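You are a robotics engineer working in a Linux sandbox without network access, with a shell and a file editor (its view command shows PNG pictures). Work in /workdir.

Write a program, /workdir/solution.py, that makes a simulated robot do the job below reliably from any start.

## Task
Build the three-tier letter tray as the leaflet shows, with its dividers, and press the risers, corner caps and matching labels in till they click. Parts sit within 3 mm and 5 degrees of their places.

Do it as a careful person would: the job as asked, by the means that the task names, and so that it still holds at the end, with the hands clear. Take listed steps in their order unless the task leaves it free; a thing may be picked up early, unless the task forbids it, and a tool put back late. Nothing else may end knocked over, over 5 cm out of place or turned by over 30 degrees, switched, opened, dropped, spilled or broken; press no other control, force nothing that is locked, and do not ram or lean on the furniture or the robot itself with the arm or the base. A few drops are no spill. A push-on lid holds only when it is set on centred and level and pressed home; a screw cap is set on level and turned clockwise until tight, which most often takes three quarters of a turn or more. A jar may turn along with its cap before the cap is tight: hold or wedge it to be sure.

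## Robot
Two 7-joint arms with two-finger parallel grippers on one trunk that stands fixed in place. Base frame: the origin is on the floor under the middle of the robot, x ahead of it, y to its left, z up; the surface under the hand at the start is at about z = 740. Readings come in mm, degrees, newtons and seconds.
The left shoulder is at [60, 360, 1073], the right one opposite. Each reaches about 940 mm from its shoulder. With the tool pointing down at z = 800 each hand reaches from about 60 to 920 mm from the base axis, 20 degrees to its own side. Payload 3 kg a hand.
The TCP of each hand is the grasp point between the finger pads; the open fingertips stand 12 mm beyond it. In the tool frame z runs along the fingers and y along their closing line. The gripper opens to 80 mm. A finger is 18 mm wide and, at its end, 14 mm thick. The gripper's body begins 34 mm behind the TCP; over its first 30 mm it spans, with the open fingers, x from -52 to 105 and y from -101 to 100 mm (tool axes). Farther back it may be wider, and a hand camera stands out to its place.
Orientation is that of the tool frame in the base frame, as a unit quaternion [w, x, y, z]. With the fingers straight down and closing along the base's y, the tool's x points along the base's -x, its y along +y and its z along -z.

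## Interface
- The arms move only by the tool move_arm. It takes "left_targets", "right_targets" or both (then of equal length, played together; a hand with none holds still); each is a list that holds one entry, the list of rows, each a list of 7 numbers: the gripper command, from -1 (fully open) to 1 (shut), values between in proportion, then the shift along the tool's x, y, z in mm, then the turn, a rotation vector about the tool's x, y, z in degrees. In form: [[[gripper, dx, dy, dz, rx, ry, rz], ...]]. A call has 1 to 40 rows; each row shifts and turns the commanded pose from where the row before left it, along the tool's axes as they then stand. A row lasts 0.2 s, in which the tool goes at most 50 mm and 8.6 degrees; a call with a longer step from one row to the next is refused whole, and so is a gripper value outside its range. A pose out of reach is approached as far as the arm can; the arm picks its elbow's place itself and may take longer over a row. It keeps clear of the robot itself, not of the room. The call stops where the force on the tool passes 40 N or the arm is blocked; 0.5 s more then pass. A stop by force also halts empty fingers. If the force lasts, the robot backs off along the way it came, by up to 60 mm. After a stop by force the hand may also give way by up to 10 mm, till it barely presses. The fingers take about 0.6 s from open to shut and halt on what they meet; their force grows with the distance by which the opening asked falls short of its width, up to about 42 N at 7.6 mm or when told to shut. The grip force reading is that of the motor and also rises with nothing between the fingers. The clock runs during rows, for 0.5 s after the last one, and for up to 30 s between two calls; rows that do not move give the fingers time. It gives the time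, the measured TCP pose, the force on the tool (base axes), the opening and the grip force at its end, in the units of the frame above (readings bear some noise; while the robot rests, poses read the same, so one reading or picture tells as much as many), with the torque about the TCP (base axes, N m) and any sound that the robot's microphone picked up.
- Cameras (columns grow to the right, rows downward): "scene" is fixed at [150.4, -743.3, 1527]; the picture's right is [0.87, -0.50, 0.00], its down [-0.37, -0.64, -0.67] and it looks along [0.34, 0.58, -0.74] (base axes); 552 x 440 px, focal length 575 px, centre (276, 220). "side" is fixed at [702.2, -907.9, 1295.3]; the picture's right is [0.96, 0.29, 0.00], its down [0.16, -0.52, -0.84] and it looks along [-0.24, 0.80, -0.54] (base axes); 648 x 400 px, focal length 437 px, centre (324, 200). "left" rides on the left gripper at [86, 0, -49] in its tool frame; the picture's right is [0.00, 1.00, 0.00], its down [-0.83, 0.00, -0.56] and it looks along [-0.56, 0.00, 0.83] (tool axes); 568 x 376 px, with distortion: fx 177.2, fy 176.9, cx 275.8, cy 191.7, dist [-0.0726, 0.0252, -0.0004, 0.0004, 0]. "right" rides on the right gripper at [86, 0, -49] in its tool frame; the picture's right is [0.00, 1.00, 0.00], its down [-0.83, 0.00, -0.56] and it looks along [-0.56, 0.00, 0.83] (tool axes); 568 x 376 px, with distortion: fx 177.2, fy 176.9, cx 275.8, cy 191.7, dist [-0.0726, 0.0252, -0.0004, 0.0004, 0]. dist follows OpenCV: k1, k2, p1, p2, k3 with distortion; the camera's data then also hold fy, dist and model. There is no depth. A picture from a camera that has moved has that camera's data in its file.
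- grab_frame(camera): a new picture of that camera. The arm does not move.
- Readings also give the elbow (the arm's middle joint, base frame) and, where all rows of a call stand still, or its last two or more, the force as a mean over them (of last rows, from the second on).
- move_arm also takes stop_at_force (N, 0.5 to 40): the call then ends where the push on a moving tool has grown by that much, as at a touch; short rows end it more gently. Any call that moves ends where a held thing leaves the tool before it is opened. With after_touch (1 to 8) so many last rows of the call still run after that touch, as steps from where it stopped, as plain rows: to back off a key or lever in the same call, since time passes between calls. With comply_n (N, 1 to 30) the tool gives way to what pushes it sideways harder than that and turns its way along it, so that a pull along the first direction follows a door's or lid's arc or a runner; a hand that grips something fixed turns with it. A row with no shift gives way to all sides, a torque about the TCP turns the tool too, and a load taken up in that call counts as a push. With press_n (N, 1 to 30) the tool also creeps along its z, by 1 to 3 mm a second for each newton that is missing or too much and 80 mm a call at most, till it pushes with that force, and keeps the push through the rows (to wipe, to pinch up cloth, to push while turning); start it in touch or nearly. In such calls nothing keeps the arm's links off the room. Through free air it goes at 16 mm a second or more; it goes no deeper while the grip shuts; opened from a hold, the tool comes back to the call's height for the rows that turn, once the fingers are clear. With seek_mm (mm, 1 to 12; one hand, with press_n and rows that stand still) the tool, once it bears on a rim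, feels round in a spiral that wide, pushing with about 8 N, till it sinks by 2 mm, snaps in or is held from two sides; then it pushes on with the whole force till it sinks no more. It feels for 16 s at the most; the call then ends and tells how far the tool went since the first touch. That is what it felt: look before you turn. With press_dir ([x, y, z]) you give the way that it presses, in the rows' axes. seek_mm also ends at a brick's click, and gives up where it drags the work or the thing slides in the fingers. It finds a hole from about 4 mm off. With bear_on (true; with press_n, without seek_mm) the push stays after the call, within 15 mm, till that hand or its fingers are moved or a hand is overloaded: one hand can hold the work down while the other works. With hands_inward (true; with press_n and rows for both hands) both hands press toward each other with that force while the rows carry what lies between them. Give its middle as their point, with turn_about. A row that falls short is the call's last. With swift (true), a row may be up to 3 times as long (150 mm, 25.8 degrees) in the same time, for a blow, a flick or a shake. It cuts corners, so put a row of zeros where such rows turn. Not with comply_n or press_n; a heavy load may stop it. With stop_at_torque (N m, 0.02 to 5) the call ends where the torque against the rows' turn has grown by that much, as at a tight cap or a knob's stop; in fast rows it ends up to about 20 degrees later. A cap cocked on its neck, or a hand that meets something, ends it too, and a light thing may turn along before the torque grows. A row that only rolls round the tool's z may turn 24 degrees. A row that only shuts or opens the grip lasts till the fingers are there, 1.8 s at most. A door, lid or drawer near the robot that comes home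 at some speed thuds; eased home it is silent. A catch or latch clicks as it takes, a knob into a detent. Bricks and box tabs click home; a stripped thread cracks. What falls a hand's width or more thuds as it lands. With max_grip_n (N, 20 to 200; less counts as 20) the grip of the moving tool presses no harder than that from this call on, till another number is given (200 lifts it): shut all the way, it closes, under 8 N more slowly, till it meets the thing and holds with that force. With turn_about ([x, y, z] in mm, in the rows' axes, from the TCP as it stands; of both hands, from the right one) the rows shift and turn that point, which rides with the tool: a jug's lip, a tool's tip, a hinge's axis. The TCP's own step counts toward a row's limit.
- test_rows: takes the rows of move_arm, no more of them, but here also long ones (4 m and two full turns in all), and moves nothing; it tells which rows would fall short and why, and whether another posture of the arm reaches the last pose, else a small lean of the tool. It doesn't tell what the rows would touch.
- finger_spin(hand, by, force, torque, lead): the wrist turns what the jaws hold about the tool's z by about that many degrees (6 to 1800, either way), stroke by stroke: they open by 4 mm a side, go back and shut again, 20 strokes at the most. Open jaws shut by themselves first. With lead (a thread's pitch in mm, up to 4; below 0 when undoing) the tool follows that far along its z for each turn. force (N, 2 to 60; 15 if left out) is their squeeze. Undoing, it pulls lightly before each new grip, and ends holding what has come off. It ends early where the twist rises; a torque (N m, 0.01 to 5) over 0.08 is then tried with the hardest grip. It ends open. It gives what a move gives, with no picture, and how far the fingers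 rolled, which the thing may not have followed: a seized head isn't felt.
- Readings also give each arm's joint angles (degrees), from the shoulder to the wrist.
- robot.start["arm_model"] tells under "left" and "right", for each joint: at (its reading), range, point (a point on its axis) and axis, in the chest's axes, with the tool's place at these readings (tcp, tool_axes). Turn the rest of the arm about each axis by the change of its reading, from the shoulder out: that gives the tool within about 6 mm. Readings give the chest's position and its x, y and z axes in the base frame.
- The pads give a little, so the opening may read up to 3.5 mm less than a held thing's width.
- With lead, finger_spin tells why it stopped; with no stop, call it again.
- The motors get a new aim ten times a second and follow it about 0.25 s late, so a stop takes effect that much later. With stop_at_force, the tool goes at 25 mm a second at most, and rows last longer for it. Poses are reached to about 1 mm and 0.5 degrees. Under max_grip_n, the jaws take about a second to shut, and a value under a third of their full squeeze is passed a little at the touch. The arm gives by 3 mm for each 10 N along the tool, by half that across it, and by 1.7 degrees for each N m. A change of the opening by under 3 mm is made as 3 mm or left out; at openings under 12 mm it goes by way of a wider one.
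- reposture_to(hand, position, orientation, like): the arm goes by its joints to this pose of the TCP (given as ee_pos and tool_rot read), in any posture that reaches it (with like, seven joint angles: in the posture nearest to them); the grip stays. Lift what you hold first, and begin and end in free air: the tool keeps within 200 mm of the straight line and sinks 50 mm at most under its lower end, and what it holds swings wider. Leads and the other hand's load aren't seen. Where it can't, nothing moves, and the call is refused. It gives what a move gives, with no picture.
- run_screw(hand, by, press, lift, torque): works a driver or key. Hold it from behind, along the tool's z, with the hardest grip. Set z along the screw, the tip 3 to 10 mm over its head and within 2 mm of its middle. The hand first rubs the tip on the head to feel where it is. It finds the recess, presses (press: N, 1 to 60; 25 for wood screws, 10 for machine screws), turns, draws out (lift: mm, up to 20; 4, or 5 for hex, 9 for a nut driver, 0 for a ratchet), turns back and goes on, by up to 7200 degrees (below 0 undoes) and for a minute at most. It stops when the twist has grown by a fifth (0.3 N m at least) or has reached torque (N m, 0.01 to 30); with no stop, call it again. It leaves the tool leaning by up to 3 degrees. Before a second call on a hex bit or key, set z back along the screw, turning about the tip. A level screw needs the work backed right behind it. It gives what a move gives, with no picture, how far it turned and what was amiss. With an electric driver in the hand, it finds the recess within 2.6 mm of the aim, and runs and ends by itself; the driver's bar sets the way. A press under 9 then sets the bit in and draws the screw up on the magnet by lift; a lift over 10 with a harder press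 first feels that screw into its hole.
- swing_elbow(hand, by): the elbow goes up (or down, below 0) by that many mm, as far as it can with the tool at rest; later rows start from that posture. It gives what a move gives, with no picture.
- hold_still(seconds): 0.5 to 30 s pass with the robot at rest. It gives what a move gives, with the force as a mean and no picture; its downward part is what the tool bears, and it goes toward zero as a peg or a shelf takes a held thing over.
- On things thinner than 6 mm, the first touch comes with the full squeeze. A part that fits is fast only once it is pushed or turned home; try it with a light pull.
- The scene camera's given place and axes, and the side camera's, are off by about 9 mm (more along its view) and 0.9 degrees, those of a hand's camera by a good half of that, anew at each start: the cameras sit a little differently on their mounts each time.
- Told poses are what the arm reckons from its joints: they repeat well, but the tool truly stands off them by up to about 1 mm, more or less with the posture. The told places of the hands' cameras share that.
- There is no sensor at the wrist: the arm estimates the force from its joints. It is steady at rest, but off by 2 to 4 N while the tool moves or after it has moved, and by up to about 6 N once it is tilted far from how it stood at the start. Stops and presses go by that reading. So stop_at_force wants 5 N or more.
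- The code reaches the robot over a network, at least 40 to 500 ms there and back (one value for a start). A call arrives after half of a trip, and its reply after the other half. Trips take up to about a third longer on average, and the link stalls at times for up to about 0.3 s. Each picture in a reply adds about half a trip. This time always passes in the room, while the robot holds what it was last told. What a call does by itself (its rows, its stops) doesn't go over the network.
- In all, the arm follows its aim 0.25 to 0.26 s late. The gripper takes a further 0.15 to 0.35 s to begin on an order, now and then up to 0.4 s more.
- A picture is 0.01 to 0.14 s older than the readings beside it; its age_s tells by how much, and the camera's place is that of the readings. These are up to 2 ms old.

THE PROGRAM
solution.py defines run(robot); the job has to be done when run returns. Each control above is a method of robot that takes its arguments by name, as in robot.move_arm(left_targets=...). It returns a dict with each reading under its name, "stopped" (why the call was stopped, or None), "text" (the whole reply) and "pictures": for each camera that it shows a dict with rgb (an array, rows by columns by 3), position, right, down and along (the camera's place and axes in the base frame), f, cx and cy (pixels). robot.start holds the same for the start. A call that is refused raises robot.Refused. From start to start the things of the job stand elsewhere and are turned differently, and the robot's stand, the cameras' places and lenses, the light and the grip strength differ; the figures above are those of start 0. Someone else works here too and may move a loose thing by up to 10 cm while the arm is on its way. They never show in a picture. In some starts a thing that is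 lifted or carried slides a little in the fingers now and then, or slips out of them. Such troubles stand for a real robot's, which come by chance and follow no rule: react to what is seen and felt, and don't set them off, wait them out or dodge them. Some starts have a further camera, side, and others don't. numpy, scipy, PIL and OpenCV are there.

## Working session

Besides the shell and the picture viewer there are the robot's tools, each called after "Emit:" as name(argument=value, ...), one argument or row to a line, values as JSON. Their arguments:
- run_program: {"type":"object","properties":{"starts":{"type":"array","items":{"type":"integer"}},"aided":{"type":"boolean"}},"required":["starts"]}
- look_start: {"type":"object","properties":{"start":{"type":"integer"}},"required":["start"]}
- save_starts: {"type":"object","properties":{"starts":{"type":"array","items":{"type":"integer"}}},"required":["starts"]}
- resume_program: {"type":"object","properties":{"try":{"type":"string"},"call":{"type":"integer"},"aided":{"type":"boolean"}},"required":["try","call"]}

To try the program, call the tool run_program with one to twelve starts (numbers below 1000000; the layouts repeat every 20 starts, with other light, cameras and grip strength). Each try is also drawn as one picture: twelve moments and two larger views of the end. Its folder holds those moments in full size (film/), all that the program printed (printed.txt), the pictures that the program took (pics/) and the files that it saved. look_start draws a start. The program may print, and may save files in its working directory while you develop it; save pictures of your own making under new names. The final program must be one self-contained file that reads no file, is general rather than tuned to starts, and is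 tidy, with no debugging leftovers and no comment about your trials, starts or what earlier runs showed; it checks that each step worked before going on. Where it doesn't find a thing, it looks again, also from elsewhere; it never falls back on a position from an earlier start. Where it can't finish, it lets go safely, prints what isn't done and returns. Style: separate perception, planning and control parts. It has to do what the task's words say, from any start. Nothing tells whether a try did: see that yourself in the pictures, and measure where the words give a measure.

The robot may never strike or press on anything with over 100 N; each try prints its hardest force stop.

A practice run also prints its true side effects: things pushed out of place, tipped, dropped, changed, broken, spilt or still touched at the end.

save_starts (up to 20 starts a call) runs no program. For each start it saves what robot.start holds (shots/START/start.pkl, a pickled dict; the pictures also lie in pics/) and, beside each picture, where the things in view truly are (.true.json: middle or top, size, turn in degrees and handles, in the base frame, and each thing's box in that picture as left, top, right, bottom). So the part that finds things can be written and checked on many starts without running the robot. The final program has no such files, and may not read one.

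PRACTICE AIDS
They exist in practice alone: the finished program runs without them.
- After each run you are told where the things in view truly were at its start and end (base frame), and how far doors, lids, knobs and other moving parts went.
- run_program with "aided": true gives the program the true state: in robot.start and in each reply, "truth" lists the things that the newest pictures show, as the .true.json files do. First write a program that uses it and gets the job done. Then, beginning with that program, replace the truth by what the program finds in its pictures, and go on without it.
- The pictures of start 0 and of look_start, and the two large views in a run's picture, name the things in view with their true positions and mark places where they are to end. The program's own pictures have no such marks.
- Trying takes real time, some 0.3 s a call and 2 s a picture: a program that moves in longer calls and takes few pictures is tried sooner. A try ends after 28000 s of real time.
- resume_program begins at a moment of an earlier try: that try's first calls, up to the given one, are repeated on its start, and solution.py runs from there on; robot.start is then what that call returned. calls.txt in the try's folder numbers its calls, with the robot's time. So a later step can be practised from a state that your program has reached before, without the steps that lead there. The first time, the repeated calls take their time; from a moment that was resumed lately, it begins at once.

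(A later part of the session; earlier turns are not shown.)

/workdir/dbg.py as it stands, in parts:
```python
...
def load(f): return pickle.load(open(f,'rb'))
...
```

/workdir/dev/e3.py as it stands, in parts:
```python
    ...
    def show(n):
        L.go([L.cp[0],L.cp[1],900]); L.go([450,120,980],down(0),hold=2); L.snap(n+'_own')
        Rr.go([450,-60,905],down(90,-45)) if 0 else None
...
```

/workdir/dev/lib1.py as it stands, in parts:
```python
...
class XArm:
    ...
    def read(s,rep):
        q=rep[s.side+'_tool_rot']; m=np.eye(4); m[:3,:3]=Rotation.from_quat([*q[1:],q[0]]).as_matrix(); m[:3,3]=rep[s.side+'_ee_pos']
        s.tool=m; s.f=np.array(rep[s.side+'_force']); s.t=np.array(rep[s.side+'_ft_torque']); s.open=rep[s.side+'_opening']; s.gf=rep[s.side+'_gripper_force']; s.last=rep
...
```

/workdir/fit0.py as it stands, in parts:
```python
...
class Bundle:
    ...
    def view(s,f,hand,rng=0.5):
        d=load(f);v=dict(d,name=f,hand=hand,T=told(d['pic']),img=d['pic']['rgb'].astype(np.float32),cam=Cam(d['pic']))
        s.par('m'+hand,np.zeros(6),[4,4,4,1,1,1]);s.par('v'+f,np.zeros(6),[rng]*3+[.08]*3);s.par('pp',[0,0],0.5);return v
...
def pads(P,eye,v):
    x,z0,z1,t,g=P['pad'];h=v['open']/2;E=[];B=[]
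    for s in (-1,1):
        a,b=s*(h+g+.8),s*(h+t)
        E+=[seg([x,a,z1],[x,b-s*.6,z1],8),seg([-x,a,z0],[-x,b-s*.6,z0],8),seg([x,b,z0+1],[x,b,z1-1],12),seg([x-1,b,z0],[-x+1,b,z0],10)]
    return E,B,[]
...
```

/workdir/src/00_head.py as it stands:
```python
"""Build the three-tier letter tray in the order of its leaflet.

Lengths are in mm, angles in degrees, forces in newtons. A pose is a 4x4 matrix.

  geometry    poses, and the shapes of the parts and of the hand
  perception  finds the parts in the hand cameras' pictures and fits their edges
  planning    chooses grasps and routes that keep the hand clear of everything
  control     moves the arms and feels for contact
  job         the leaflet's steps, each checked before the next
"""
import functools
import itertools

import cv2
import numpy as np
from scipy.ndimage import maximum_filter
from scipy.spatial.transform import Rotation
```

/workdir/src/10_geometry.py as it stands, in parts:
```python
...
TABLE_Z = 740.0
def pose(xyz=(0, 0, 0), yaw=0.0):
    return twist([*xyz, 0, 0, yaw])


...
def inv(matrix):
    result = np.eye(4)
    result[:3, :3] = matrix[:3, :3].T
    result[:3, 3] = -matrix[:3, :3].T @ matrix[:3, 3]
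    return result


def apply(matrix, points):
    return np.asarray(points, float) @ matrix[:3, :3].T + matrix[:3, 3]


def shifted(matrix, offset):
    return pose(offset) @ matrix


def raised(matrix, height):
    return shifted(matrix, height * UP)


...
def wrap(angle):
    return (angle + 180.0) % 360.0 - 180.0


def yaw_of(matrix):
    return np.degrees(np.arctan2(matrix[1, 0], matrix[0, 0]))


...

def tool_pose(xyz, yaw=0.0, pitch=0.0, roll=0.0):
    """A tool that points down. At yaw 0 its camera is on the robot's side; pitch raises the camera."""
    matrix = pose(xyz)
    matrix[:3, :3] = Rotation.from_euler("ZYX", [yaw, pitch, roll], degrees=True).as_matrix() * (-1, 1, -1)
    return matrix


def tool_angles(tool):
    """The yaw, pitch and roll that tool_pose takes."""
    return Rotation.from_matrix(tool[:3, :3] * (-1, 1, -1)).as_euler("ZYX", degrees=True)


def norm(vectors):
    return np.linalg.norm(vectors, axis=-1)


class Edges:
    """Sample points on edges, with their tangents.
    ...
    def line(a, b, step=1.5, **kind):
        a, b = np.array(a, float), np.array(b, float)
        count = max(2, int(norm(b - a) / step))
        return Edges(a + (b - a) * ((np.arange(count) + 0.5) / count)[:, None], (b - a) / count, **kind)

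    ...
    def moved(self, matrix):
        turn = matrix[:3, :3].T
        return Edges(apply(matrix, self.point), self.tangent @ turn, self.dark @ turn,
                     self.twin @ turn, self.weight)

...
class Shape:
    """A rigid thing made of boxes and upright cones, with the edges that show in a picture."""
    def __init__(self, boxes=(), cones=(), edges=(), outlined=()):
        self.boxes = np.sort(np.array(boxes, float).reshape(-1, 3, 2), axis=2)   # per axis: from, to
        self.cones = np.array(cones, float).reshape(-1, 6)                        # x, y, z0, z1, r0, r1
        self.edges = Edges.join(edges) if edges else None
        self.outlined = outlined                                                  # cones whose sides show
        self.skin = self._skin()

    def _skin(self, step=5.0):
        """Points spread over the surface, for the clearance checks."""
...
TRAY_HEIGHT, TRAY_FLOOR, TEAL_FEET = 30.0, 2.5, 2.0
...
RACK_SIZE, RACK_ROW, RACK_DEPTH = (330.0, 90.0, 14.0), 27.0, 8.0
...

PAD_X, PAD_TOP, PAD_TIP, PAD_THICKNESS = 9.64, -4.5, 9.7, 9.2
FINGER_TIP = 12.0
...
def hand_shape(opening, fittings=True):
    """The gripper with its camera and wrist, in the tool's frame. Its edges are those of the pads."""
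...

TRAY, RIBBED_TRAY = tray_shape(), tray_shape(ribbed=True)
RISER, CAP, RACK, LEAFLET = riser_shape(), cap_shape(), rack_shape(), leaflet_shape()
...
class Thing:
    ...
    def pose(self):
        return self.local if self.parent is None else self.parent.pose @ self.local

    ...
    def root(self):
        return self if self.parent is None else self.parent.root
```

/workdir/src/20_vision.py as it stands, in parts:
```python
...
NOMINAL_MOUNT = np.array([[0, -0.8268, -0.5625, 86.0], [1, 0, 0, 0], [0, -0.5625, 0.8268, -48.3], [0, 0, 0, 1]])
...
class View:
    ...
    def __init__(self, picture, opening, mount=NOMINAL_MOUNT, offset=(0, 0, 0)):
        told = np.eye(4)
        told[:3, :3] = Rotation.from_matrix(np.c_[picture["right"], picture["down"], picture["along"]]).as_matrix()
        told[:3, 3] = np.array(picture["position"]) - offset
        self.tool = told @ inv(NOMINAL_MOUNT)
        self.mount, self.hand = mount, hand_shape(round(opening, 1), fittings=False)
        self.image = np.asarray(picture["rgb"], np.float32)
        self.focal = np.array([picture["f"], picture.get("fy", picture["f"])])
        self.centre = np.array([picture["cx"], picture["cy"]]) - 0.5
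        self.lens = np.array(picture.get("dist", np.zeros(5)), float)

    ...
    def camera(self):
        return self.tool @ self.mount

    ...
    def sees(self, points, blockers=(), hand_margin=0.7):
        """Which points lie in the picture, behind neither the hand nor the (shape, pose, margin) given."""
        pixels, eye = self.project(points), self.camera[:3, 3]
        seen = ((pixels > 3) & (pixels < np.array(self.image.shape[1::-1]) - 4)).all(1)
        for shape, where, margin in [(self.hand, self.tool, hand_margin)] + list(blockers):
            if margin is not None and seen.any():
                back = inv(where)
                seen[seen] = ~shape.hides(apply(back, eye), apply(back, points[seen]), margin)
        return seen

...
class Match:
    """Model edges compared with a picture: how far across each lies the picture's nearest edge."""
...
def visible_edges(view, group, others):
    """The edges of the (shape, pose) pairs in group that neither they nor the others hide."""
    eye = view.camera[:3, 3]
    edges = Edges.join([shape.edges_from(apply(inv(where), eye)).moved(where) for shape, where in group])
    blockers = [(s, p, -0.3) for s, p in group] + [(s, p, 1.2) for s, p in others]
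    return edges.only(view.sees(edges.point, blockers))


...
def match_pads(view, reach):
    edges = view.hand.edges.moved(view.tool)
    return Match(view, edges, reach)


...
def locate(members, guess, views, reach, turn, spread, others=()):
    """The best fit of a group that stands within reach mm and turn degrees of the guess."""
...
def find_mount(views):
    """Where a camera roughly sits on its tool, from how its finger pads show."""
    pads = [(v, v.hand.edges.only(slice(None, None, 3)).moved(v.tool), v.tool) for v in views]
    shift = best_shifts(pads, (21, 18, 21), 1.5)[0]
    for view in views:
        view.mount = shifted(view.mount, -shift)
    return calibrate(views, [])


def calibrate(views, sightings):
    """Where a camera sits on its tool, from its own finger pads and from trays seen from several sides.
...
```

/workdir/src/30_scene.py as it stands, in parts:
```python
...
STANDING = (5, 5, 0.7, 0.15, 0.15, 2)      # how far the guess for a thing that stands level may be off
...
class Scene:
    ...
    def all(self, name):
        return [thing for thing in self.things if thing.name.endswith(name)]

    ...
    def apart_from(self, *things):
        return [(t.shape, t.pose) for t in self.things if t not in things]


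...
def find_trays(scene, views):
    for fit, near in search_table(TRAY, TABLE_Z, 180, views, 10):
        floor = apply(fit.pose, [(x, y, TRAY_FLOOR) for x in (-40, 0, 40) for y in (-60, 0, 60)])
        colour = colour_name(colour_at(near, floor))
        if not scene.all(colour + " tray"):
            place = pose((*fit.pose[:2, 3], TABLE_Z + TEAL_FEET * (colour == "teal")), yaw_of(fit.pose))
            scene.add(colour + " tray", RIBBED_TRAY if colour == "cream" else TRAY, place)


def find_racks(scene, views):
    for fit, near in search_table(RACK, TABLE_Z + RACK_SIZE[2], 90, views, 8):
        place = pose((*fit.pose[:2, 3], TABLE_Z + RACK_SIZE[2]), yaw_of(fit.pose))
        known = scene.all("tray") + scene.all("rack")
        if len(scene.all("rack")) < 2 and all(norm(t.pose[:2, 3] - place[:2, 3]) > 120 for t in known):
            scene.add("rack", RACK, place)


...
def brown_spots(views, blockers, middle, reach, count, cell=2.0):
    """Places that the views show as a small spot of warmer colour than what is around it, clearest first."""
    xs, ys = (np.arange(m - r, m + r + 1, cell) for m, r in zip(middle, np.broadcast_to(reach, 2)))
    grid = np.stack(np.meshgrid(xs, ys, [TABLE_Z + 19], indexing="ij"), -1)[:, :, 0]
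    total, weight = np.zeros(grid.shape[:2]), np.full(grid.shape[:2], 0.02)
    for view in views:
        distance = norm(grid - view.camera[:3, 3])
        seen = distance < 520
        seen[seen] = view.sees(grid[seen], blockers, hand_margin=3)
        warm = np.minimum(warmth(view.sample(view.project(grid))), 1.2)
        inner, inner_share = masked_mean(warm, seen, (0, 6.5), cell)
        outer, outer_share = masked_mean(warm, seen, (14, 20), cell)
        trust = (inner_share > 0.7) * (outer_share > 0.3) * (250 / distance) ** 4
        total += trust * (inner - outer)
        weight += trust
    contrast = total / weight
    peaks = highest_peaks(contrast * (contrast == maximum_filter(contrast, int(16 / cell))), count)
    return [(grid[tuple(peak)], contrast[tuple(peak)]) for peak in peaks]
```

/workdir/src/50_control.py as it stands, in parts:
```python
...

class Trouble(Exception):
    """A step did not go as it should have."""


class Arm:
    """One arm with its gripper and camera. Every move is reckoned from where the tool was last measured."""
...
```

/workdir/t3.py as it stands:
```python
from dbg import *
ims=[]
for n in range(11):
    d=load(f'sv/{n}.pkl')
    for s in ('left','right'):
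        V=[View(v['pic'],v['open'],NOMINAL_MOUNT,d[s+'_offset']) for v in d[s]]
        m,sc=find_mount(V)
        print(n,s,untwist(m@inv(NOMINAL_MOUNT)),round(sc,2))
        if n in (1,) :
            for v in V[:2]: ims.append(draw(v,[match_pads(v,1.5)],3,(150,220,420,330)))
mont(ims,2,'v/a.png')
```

View /workdir/v/a.png

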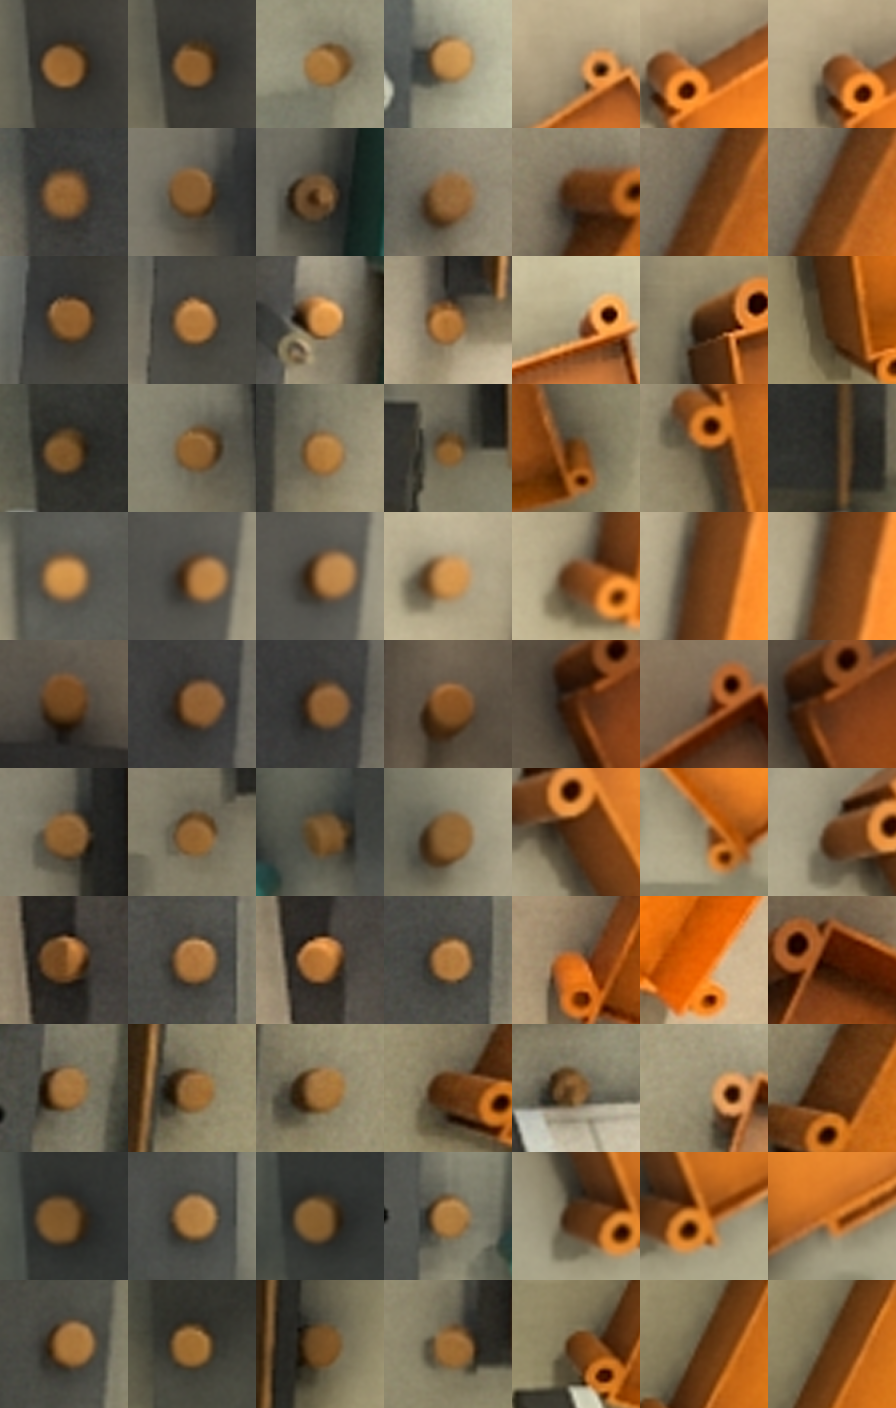

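```bash
cd /workdir
ls dev; cat dev/lib1.py | head -70; grep -n "" runs/009_start0/printed.txt | cut -c1-170 | head -40
```

```text
e1.py
e2.py
e3.py
e4.py
e5.py
e6.py
e7.py
lib0.py
lib1.py
s1.py

import pickle, time
np.set_printoptions(precision=2,suppress=True,linewidth=200)
FLIP = twist([0,0,0,0,180,0])
def angles_of(tool):
    return Rotation.from_matrix((tool @ FLIP)[:3,:3]).as_euler("ZYX", degrees=True)
def from_angles(xyz, angles):
    m=np.eye(4); m[:3,:3]=Rotation.from_euler("ZYX",angles,degrees=True).as_matrix(); m[:3,3]=xyz
    return m @ FLIP
class XArm:
    def __init__(s,robot,side):
        s.r,s.side=robot,side; s.sign=1 if side=='left' else -1
        s.read(robot.start); s.aim=s.tool.copy(); s.g=float(np.clip(1-s.open/40,-1,1)) if s.gf<10 else 1.0
        s.mount=NOMINAL_MOUNT; s.offset=np.zeros(3); s.n=0
    def read(s,rep):
        q=rep[s.side+'_tool_rot']; m=np.eye(4); m[:3,:3]=Rotation.from_quat([*q[1:],q[0]]).as_matrix(); m[:3,3]=rep[s.side+'_ee_pos']
        s.tool=m; s.f=np.array(rep[s.side+'_force']); s.t=np.array(rep[s.side+'_ft_torque']); s.open=rep[s.side+'_opening']; s.gf=rep[s.side+'_gripper_force']; s.last=rep
    def coords(s,tool):
        a=angles_of(tool); c=np.degrees(np.arctan2(tool[1,3]-360*s.sign,tool[0,3]-60))-45*s.sign
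        a[0]=c+wrap(a[0]-c); return np.r_[tool[:3,3],a]
    def between(s,a,b,step):
        a,b=s.coords(a),s.coords(b); n=int(max(1,np.ceil(norm(b[:3]-a[:3])/step-1e-6),np.ceil(np.abs(b[3:]-a[3:]).sum()/8.3)))
        return [from_angles(c[:3],c[3:]) for c in np.linspace(a,b,n+1)[1:]]
    def move(s,*stops,step=45,rest=0,quiet=False,**kw):
        poses=[s.aim]
        for st in stops: poses+=s.between(poses[-1],st,step)
        poses+=[poses[-1]]*rest
        rows=[[s.g,*map(float,untwist(inv(a)@b))] for a,b in zip(poses,poses[1:])]
        s.aim=poses[-1]
        for i in range(0,len(rows),40):
            rep=s.r.move_arm(**{s.side+'_targets':[rows[i:i+40]]},**kw); s.read(rep)
            extra=[l for l in rep['text'].split('\n') if not l.startswith(('stops so','left_','right_','time_s','chest','left joints','right joints','truth'))]
            if not quiet or extra: print(s.side[0],len(rows),'t=%.1f'%rep['time_s'],s.tool[:3,3],angles_of(s.tool),'F',s.f,'T',s.t,'open',s.open,s.gf,extra,{k:v for k,v in rep.items() if not k.startswith(('stops','left','right','chest','time','text','pict','truth','stopped'))} or '')
            if rep['stopped'] or 'press_n' in kw or 'reach' in rep['text']:
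                s.aim=s.aim.copy(); s.aim[:3,3]=s.tool[:3,3]
                if 'reach' in rep['text']: s.aim=s.tool.copy()
                break
        return rep
    def grip(s,mm,**kw):
        s.g=float(np.clip(1-mm/40,-1,1)); return s.move(rest=1,**kw)
    def up(s,d,**kw): return s.move(raised(s.aim,d),**kw)
    def look(s,name=None,cam=None):
        pic=s.r.grab_frame(camera=cam or s.side)['pictures'][cam or s.side]
        if name: pickle.dump(dict(pic=pic,tool=s.tool,open=s.open,mount=s.mount,offset=s.offset),open(name+'.pkl','wb'))
        if cam is None: return View(pic,s.open,s.mount,s.offset)
    def fine(s,goal,h=6):
        aim=goal.copy()
        for i in range(3):
            s.move(raised(aim,h),quiet=True); s.move(aim,step=1.5,rest=2,quiet=True); e=difference(goal,s.tool)
            if norm(e[:2])<0.3 and norm(e[3:])<0.3: break
            aim=nudged(aim,e*0.8)
        print('  fine',i,e)
def setup(robot,tray_pose):
    A={k:XArm(robot,k) for k in ('left','right')}
    for k,a in A.items():
        a.offset=np.array([-.55,.75,0])
        a.mount=NOMINAL_MOUNT@twist([-0.3,-2.1,-3.83,-0.24,0.03,-0.3] if k=='left' else [-0.3,-3.4,-1.83,-0.37,-0.2,0.05])
    return A['left'],A['right']
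def fit(thing,views,spread,reaches=COARSE,others=()):
    f=Fit([(thing.shape,np.eye(4))],thing.pose,views,spread,reaches,others)
    print('  fit',thing.name,untwist(f.pose),'d',difference(f.pose,thing.pose),'score %.2f %.0f'%(f.score,f.support),f.error); thing.pose=f.pose; return f
def riser(A,tray,x,y,corner,z=785):
    print('== riser',x,y,corner)
    H=tray.pose[2,3]+140
    A.move(tool_pose([x,y,H]),quiet=True); A.grip(30,quiet=True); A.fine(tool_pose([x,y,z])); A.grip(0,quiet=True); A.up(15,step=3,quiet=True); A.move(tool_pose([x,y,H]),rest=2,quiet=True)
    v=A.look(); r=Thing('riser',RISER,pose(v.tool[:3,3]-[0,0,z-754])); fit(r,[v],[2,.5,2,1,3,.01]); held=inv(v.tool)@r.pose; print('  held',untwist(held))
    hole=apply(tray.pose,[*CORNERS[corner],30])
    A.move(tool_pose([hole[0],hole[1],H]),quiet=True); A.move(tool_pose(hole+[0,0,z-754+8+15]),rest=2,quiet=True); v=A.look()
    fit(tray,[v],[3,3,.5,.15,.15,1],COARSE,[(RISER,v.tool@held)])
    hole=apply(tray.pose,[*CORNERS[corner],30]); d=(v.tool@held)[:3,3]-v.tool[:3,3]
1:r 5 t=1.8 [ 399.1 -450.3 1000.6] [ 0.11 -0.    0.23] F [-0.5 -0.3 -0.3] T [ 0.03 -0.1  -0.19] open 80.0 0.1 [] 
2:l 7 t=4.1 [470.1 -30.2 879.6] [-0.   -0.11  0.11] F [0.2 0.2 0.1] T [-0.11  0.    0.12] open 80.0 0.0 [] 
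3:  fit teal [545.63 -29.03 742.15   0.14   0.01 -89.98] d [ 0.13  0.27  0.15  0.1  -0.09  0.02] score 0.94 415 [0.09 0.07 0.1  0.05 0.08 0.05]
4:took label [  0.3   -0.06  30.1    0.   180.     0.18] 4.1
5:TOUCH label (0, 0) score 0.88 before [0.23 0.02 8.77] after [ 0.05  0.5   0.97 -0.05 -0.05  0.07]
6:l 10 t=47.7 [430.4 -29.3 777.9] [-90.     0.16   0.49] F [-6.1  7.  24.9] T [-0.39  0.25  0.17] open 4.1 41.9 ['heard: snap'] {'heard': 'snap'}
7:  pressed [ 0.11  0.52 -0.43  0.19  0.03 -0.01]
8:took r0 [   0.2     0.06   27.7     0.36 -180.      0.18] 13.0
9:TOUCH r0 (0, 0) score 0.64 before [-0.48 -0.52  7.99] after [-0.78 -0.41  7.29  0.01 -0.05 -0.03]
10:TOUCH r0 (0.9, 0) score 0.57 before [-1.1  -0.17  9.82] after [-0.63 -0.79  7.42  0.1   0.02 -0.14]
11:TOUCH r0 (-0.9, 0) score 0.57 before [0.81 0.16 8.97] after [ 0.82  0.47  6.47  0.07 -0.08 -0.24]
12:TOUCH r0 (0, 0.9) score 0.56 before [0.   0.04 8.97] after [-0.2   0.15  7.07  0.04  0.02 -0.32]
13:TOUCH r0 (0, -0.9) score 0.60 before [ 0.5  -0.87  9.03] after [ 0.49 -0.97  6.73 -0.04 -0.05  0.12]
14:TOUCH r0 (1.7, 0) score 0.58 before [-1.56 -0.33  9.19] after [-1.77 -0.32  6.79 -0.1  -0.05  0.1 ]
15:TOUCH r0 (-1.7, 0) score 0.61 before [1.02 0.2  8.93] after [ 1.12  0.39  7.42 -0.13  0.01 -0.  ]
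16:l 10 t=193.1 [444.7  59.1 806.3] [ 2.18 -0.34 -0.24] F [-2.8  6.3 23.1] T [-0.08  0.25  0.07] open 13.3 41.8 [] 
17:  pressed [ 3.06 -0.07  6.42 -0.13 -0.1   0.11]
18:took r1 [ -0.25   0.    27.1    0.18 179.89   0.  ] 13.0
19:TOUCH r1 (0, 0) score 0.50 before [-0.04 -0.25  7.54] after [-0.34 -0.34  6.34 -0.11 -0.01  0.  ]
20:TOUCH r1 (0.9, 0) score 0.50 before [-1.38  0.5   8.48] after [-1.18  0.4   5.38  0.03  0.24 -0.12]
21:TOUCH r1 (-0.9, 0) score 0.50 before [ 1.18 -0.17  9.92] after [ 1.24 -0.18  3.82  0.06 -0.19  0.21]
22:l 10 t=271.3 [ 447.7 -119.9  797.8] [ 1.95 -0.24  0.45] F [-3.8  5.4 24.1] T [0.18 0.12 0.  ] open 13.3 42.3 ['heard: snap'] {'heard': 'snap'}
23:  pressed [ 1.57 -2.13 -3.37  0.4  -0.54  0.33]
24:took r2 [ -0.01  -0.05  26.9   -0.18 179.77   0.18] 13.0
25:TOUCH r2 (0, 0) score 0.76 before [-0.23  0.13  7.09] after [-0.33  0.33  6.29 -0.37 -0.01 -0.14]
26:TOUCH r2 (0.9, 0) score 0.90 before [-1.34 -0.36  9.75] after [-1.33 -0.37  7.35  0.    0.03  0.09]
27:TOUCH r2 (-0.9, 0) score 0.93 before [0.23 0.04 8.49] after [0.37 0.13 0.69 0.02 0.05 0.09]
28:l 10 t=351.1 [645.   57.9 798.1] [ 0.23 -0.11 -0.  ] F [-3.5  5.6 21.9] T [-0.29  0.05 -0.07] open 13.0 41.9 ['heard: snap'] {'heard': 'snap'}
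29:  pressed [ 2.6   0.11 -0.9  -0.21 -0.64 -0.14]
30:took r3 [ -0.75   0.11  26.6    0.36 179.88  -0.36] 13.0
31:TOUCH r3 (0, 0) score 0.51 before [-0.69  0.6   7.38] after [-0.2   0.18  1.39 -0.19 -0.19 -0.1 ]
32:l 10 t=398.4 [ 639.4 -119.4  797.2] [-1.95 -0.23  0.12] F [-4.8  3.1 24.1] T [ 0.06 -0.09  0.1 ] open 13.3 41.9 ['heard: snap'] {'heard': 'snap'}
33:  pressed [ 0.98 -1.39 -0.69  0.04 -0.65  0.02]
34:  fit teal [544.21 -29.05 741.55  -0.05   0.41 -90.03] d [ 0.33 -2.28 -0.74 -0.07 -0.01  1.7 ] score 0.40 141 [0.15 0.14 0.25 0.11 0.14 0.08]
35:  fit teal [543.62 -29.25 741.73  -0.05   0.36 -90.1 ] d [-0.59 -0.2   0.18 -0.03 -0.02 -0.07] score 0.44 205 [0.17 0.14 0.18 0.07 0.1  0.07]
36:  fit teal [543.81 -29.47 741.23   0.06   0.21 -90.93] d [ 0.2  -0.22 -0.5  -0.03 -0.16 -0.83] score 0.71 250 [0.09 0.08 0.13 0.1  0.08 0.05]
37:  fit teal [544.62 -29.91 741.16   0.24  -0.02 -90.79] d [ 0.81 -0.44 -0.08 -0.03 -0.26  0.14] score 0.69 288 [0.11 0.09 0.13 0.06 0.1  0.05]
38:l 24 t=422.2 [549.8 401.7 885.8] [-0.    0.11 -0.23] F [ 0.1 -0.8 -0.9] T [-0.11 -0.07  0.03] open 25.2 0.1 [] 
```

```bash
cd /workdir && cat dev/e7.py | head -80; grep -n "" runs/009_start0/printed.txt | cut -c1-170 | tail -n +39 | head -20; head -30 runs/009_start0/calls.txt | cut -c1-150
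```

```text
def run(robot):
    L,R=setup(robot,None)
    teal=Thing('teal',TRAY,pose([545.5,-29.3,742],-90))
    R.move(tool_pose([400,-450,1000]))
    L.move(tool_pose([470,-30,880]),rest=2); fit(teal,[L.look()],[5,5,.7,.15,.15,3])
    r,held=take(L,'label',LABEL,372,177,776,746,20)
    seat=pose([0,POCKET_Y,6])
    L.move(raised(teal.pose@seat,100)@inv(held),quiet=True)
    insert(L,teal,r,seat,8,held,'label',[(0,0),(.5,0),(-.5,0),(1,0),(-1,0),(0,.5),(0,-.5),(.5,.5),(.5,-.5),(-.5,.5),(-.5,-.5)]); L.grip(25,quiet=True); L.up(90,quiet=True)
    for x,c in ((525,0),(475,1),(425,2),(375,3)):
        r,held=take(L,'r%d'%c,RISER,x,123,785,754,30,900)
        seat=pose([*CORNERS[c],30],90)
        L.move(raised(teal.pose@seat,90)@inv(held),quiet=True)
        insert(L,teal,r,seat,8,held,'r%d'%c); L.grip(25,quiet=True); L.up(90,quiet=True)
    for k,(x,y,z,yaw) in enumerate([(470,-30,900,0),(470,58,850,0),(545,30,860,-90),(600,-30,880,-180)]):
        L.move(tool_pose([x,y,z],yaw),rest=2,quiet=True); fit(teal,[L.look('tier%d'%k)],[5,5,.7,.15,.15,3])
    L.move(tool_pose([550,400,900]),rest=2)
1 1.8 s move_arm
2 4.1 s move_arm
3 4.5 s grab_frame
4 6.8 s move_arm
5 8.6 s move_arm
6 10.2 s move_arm
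7 10.7 s grab_frame
8 12.0 s move_arm
9 13.5 s move_arm
10 14.8 s move_arm
11 16.2 s move_arm
12 17.6 s move_arm
13 17.9 s grab_frame
14 19.7 s move_arm
15 20.1 s grab_frame
16 22.2 s move_arm
17 23.9 s move_arm
18 24.4 s grab_frame
19 27.9 s move_arm
20 29.6 s move_arm
21 30.0 s grab_frame
22 31.3 s move_arm
23 32.8 s move_arm
24 34.1 s move_arm
25 35.5 s move_arm
26 36.9 s move_arm
27 38.2 s move_arm
28 39.5 s move_arm
29 40.8 s move_arm
30 44.2 s move_arm
```

```bash
cd /workdir && tail -n +71 dev/lib1.py | cut -c1-240
```

```text
    A.fine(tool_pose(hole-d+[0,0,8+2]))
    A.up(-14,step=1,stop_at_force=6); A.move(rest=10,press_n=25,seek_mm=4)
    A.grip(30); A.move(tool_pose([hole[0],hole[1],H]),rest=2,quiet=True)
def servo(A,goal,h=6,verbose=False):
    """descend in 1 mm steps with integral feedback"""
    bias=np.zeros(6)
    A.move(raised(goal,h+3),quiet=True)
    for z in np.linspace(h,0,int(h)+1):
        A.move(nudged(raised(goal,z),bias),step=1.5,rest=1,quiet=True)
        e=difference(raised(goal,z),A.tool); bias+=e*[.8,.8,.3,.5,.5,.5]
        if verbose: print('   servo',z,e)
    return e
def insert(A,tray,part,seat,tip,held,name,offs=((0,0),(.9,0),(-.9,0),(0,.9),(0,-.9),(1.7,0),(-1.7,0)),press=25):
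    for k,off in enumerate(offs):
        A.move(raised(tray.pose@seat,tip+10)@inv(held),rest=2,quiet=True); v=A.look('%s_hover%d'%(name,k))
        f=Fit([(tray.shape,np.eye(4))],tray.pose,[v],[3,3,.5,.15,.15,1],COARSE,[(part.shape,v.tool@held)]); tray.pose=f.pose
        goal=raised(tray.pose@seat,tip+1)@inv(held); goal=shifted(goal,goal[:3,:3]@[*off,0])
        servo(A,goal,verbose=False)
        before=untwist(inv(tray.pose@seat)@A.tool@held)
        A.r.move_arm; silent(lambda:A.move(raised(A.aim,-tip-5),step=1,stop_at_force=5,quiet=True))
        after=untwist(inv(tray.pose@seat)@A.tool@held); A.look('%s_touch%d'%(name,k))
        print('TOUCH',name,off,'score %.2f'%f.score,'before',before[:3],'after',after)
        if after[2]<tip-4: break
        A.up(6,quiet=True)
    if press: A.move(rest=10,press_n=press); print('  pressed',untwist(inv(tray.pose@seat)@A.tool@held)); A.look(name+'_pressed')
def silent(f):
    import io,contextlib
    with contextlib.redirect_stdout(io.StringIO()): return f()
def take(A,name,shape,x,y,z,z0,o,H=880,yaw=0):
    A.move(tool_pose([x,y,H],yaw),quiet=True); A.grip(o,quiet=True); A.move(tool_pose([x,y,z+30],yaw),rest=2,quiet=True); A.look(name+'_above'); servo(A,tool_pose([x,y,z],yaw),3); A.look(name+'_pre'); A.grip(0,quiet=True); A.look(name+'_gra
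    A.look(name+'_held'); held=inv(t)@pose([x,t[1,3],z0],yaw); print('took',name,untwist(held),A.open)
    return Thing(name,shape,A.tool@held),held
```

```bash
cd /workdir && python - <<'EOF'
s=open('src/10_geometry.py').read()
a=s.index('PAD_X, PAD_TOP'); b=s.index('TRAY, RIBBED_TRAY =')
s=s[:a]+'''# The hand, in the tool's frame.
PAD_X, PAD_TOP, PAD_TIP, PAD_THICKNESS, FINGER_TIP = 9.64, -4.5, 9.7, 9.2, 12.0
PALM = Shape([[(-24, 24), (-101, 101), (-112, -34)]])
HAND = Shape([PALM.boxes[0], [(-52, -24), (-17, 17), (-81, -42)], [(66, 113), (-22, 22), (-85, -36)],
              [(24, 75), (-6, 6), (-98, -64)], [(0, 68), (0, 90), (-160, -110)]], [(0, 0, -300, -108, 46, 46)])
WRIST = Shape([[(-50, 150), (-90, 90), (-290, -150)]])      # with x toward the shoulder


@functools.lru_cache(maxsize=None)
def fingers(opening):
    """Both fingers at this opening. Their edges are those of the pads."""
    boxes, edges = [], []
    for s in (-1, 1):
        for x, (y0, y1), zs in ((9.6, (0, 14.5), (-6, FINGER_TIP)), (10, (8, 20), (-13, -6)),
                                (11, (12, 26), (-22, -13)), (12, (10, 26.5), (-34, -22))):
            boxes.append([(-x, x), (s * (opening / 2 + y0), s * (opening / 2 + y1)), zs])
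        inner, outer = s * (opening / 2 + 1.5), s * (opening / 2 + PAD_THICKNESS)
        edges += [Edges.line((PAD_X, inner, PAD_TIP), (PAD_X, outer - s, PAD_TIP), 0.7, dark=(0, 0, -1)),
                  Edges.line((-PAD_X, inner, PAD_TOP), (-PAD_X, outer - s, PAD_TOP), 0.7, dark=(1, 0, 0)),
                  Edges.line((PAD_X, outer, PAD_TOP + 1), (PAD_X, outer, PAD_TIP - 1), 1.0, dark=(0, -s, 0)),
                  Edges.line((PAD_X - 2, outer, PAD_TOP), (1 - PAD_X, outer, PAD_TOP), 1.5, dark=(0, -s, 0))]
    return Shape(boxes, edges=edges)


'''+s[b:]
s=s.replace('''        self.skin = self._skin()
''','''        self.skin = self._skin()
        self.low, self.high = self.skin.min(0), self.skin.max(0)
''')
s=s.replace('''def tool_pose(''','''def levelled(matrix, z):
    return pose((*matrix[:2, 3], z), yaw_of(matrix))


def tool_pose(''')
open('src/10_geometry.py','w').write(s)
s=open('src/20_vision.py').read()
s=s.replace('self.mount, self.hand = mount, hand_shape(round(opening, 1), fittings=False)','self.mount, self.fingers = mount, fingers(round(opening, 1))')
s=s.replace('[(self.hand, self.tool, hand_margin)] + list(blockers):\n            if margin is not None and seen.any():','[(PALM, self.tool, hand_margin), (self.fingers, self.tool, hand_margin), *blockers]:\n            if seen.any():')
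s=s.replace('''    edges = view.hand.edges.moved(view.tool)
    return Match(view, edges, reach)''','''    return Match(view, view.fingers.edges.moved(view.tool), reach)''').replace('v.hand.edges','v.fingers.edges')
open('src/20_vision.py','w').write(s)

s=open('src/30_scene.py').read()
s=s.replace('pose((*fit.pose[:2, 3], TABLE_Z + TEAL_FEET * (colour == "teal")), yaw_of(fit.pose))','levelled(fit.pose, TABLE_Z + TEAL_FEET * (colour == "teal"))')
s=s.replace('pose((*fit.pose[:2, 3], TABLE_Z + RACK_SIZE[2]), yaw_of(fit.pose))','levelled(fit.pose, TABLE_Z + RACK_SIZE[2])')
s=s.replace('''        seen[seen] = view.sees(grid[seen], blockers, hand_margin=3)
''','''        behind = grid + (grid - eye) * 19 / (eye[2] - grid[..., 2:])
        seen[seen] = view.sees(behind[seen], blockers, hand_margin=3)
''').replace('''        distance = norm(grid - view.camera[:3, 3])
        seen = distance < 520''','''        eye = view.camera[:3, 3]
        distance = norm(grid - eye)
        seen = distance < 480''')
s+='''

def refit(scene, thing, views, reach=8.0, turn=3.0):
    """Fit a tray or a rack with all that stands in it. If it is there, what it stands on moves along with it."""
    family = scene.family(thing)
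    members = [(t.shape, inv(thing.pose) @ t.pose) for t in family]
    fit = locate(members, thing.pose, views, reach, turn, STANDING, scene.apart_from(*family))
    if fit.score > 0.5:
        thing.root.pose = levelled(fit.pose, thing.pose[2, 3]) @ inv(thing.pose) @ thing.root.pose
    return fit


def calibrate_on(scene, views):
    """Refine a camera's mount from the trays and racks that several of its views show."""
    things = scene.all("tray") + scene.all("rack")
    heights = [thing.pose[2, 3] for thing in things]
    sightings = [(thing, [view for view in views if norm(view.camera[:3, 3] - thing.pose[:3, 3]) < 450
                          and view.sees(apply(thing.pose, thing.shape.skin[::20])).mean() > 0.6]) for thing in things]
    mount, score = calibrate(views, [sighting for sighting in sightings if len(sighting[1]) > 1])
    for thing, z in zip(things, heights):
        thing.pose = levelled(thing.pose, z)
    return mount, score
'''
open('src/30_scene.py','w').write(s)
EOF
cat > src/40_planning.py <<'EOF'


# ======================================================================== planning

SIDES = {"left": 1, "right": -1}
WRIST_RANGE = 150.0
ROOMY = 15.0                # a gap beyond this is as good as any


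def shoulder(side):
    return np.array([60.0, 360.0 * SIDES[side], 1073.0])


def wrist_middle(side, xyz):
    """The yaw of a tool at this point when the wrist is in the middle of its range."""
    x, y, _ = xyz - shoulder(side)
    return np.degrees(np.arctan2(y, x)) - 45.0 * SIDES[side]


def wrist_turn(side, tool):
    return wrap(tool_angles(tool)[0] - wrist_middle(side, tool[:3, 3]))


def strain(side, tool):
    """How awkward a pose is for an arm: 0 if easy, infinite if out of its range."""
    reach = norm((apply(tool, (0, 0, -210)) - shoulder(side))[:2])
    turn = abs(wrist_turn(side, tool))
    if turn > WRIST_RANGE or not 230 < reach < 780:
        return np.inf
    return max(0, turn - 100) / 40 + max(0, reach - 520) / 100 + max(0, 330 - reach) / 50


def between(side, start, end, step, turn=8.0):
    """Poses from start to end, no more than a step apart, with the wrist going the way that it can."""
    a, b = (np.r_[t[:3, 3], wrist_middle(side, t[:3, 3]) + wrist_turn(side, t), tool_angles(t)[1:]]
            for t in (start, end))
    count = int(np.ceil(max(norm(b[:3] - a[:3]) / step, np.abs(b[3:] - a[3:]).sum() / turn, 1e-6)))
    return [tool_pose(c[:3], *c[3:]) for c in np.linspace(a, b, count + 1)[1:]]


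def viewpoint(eye, yaw=0.0, pitch=0.0):
    """The tool's pose that puts its camera at eye."""
    tool = tool_pose((0, 0, 0), yaw, pitch)
    return shifted(tool, eye - (tool @ NOMINAL_MOUNT)[:3, 3])


def at_height(tool, z):
    return raised(tool, z - tool[2, 3])


class Obstacles:
    """All that a hand must keep clear of."""

    def __init__(self, placed_shapes):
        self.points = np.vstack([apply(where, shape.skin) for shape, where in placed_shapes] + [[0, 0, 0]])

    def gap(self, shape, where, beside=False):
        """How far a shape is from the obstacles; with beside, only from those that reach up to it."""
        bottom = apply(where, shape.skin)[:, 2].min()
        local = apply(inv(where), self.points[self.points[:, 2] > bottom - 1.5] if beside else self.points)
        near = ((local > shape.low - ROOMY - 5) & (local < shape.high + ROOMY + 5)).all(1)
        above_table = ROOMY if beside and bottom > TABLE_Z + 1.5 else bottom - TABLE_Z
        return min(shape.distance(local[near]), above_table)

    def hand_gap(self, side, tool, opening):
        """The least gap of the fingers, the hand and the wrist, up to ROOMY."""
        toward = apply(inv(tool), shoulder(side))
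        wrist = tool @ pose(yaw=np.degrees(np.arctan2(toward[1], toward[0])))
        gap = ROOMY
        for shape, where, margin in ((HAND, tool, 2), (fingers(round(opening)), tool, 0), (WRIST, wrist, 2)):
            if gap > 0:
                gap = min(gap, self.gap(shape, where, beside=not margin) - margin)
        return gap

    def cost(self, side, tool, opening):
        """What speaks against bringing a hand straight down to this pose; infinite if it cannot be done."""
        cost, gap = strain(side, tool), ROOMY
        for height in (0, 15, 40, 80):
            if np.isfinite(cost) and gap > 1:
                gap = min(gap, self.hand_gap(side, raised(tool, height), opening))
        return cost + 20 / gap - 20 / ROOMY if gap > 1 else np.inf

    def route(self, side, start, end, opening, load=None):
        """Stops that lead up from start, across as low as is safe, and down to end. load is (shape, in the tool)."""
        def clear(tool):
            carried = load is None or self.gap(load[0], tool @ load[1]) >= ROOMY - 3
            return carried and self.hand_gap(side, tool, opening) >= ROOMY - 5

        middle = between(side, start, end, 1e6, 1e6 if np.allclose(start, end) else 4.0)
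        middle = middle[len(middle) // 2].copy()
        middle[:3, 3] = (min(start[0, 3], end[0, 3], 400.0), (start[1, 3] + end[1, 3]) / 2, 0)
        for z in np.arange(max(start[2, 3], end[2, 3], TABLE_Z + 75), 1130, 15):
            for corners in ([start, end], [start, middle, end]):
                stops = [at_height(corner, z) for corner in corners]
                poses = stops[:1] + [p for a, b in zip(stops, stops[1:]) for p in between(side, a, b, 20.0)]
                if all(clear(p) for p in poses[::-1]):
                    return stops + [end]
        raise Trouble(f"no free way for the {side} arm")
EOF
cat >> src/00_head.py <<'EOF'


class Trouble(Exception):
    """A step did not go as it should have."""
EOF
python - <<'EOF'
s=open('/workdir/src/50_control.py').read()
s=s.replace('''class Trouble(Exception):
    """A step did not go as it should have."""


''','')
open('/workdir/src/50_control.py','w').write(s)
EOF
./build.sh; python t3.py | head -2; tail -5 src/00_head.py
```

```text
0 left [ 3.67  0.03 -2.41  0.24  0.09 -0.13] 0.93
0 right [ 3.56 -0.68 -0.19  0.19 -0.55  0.33] 0.94



class Trouble(Exception):
    """A step did not go as it should have."""
```

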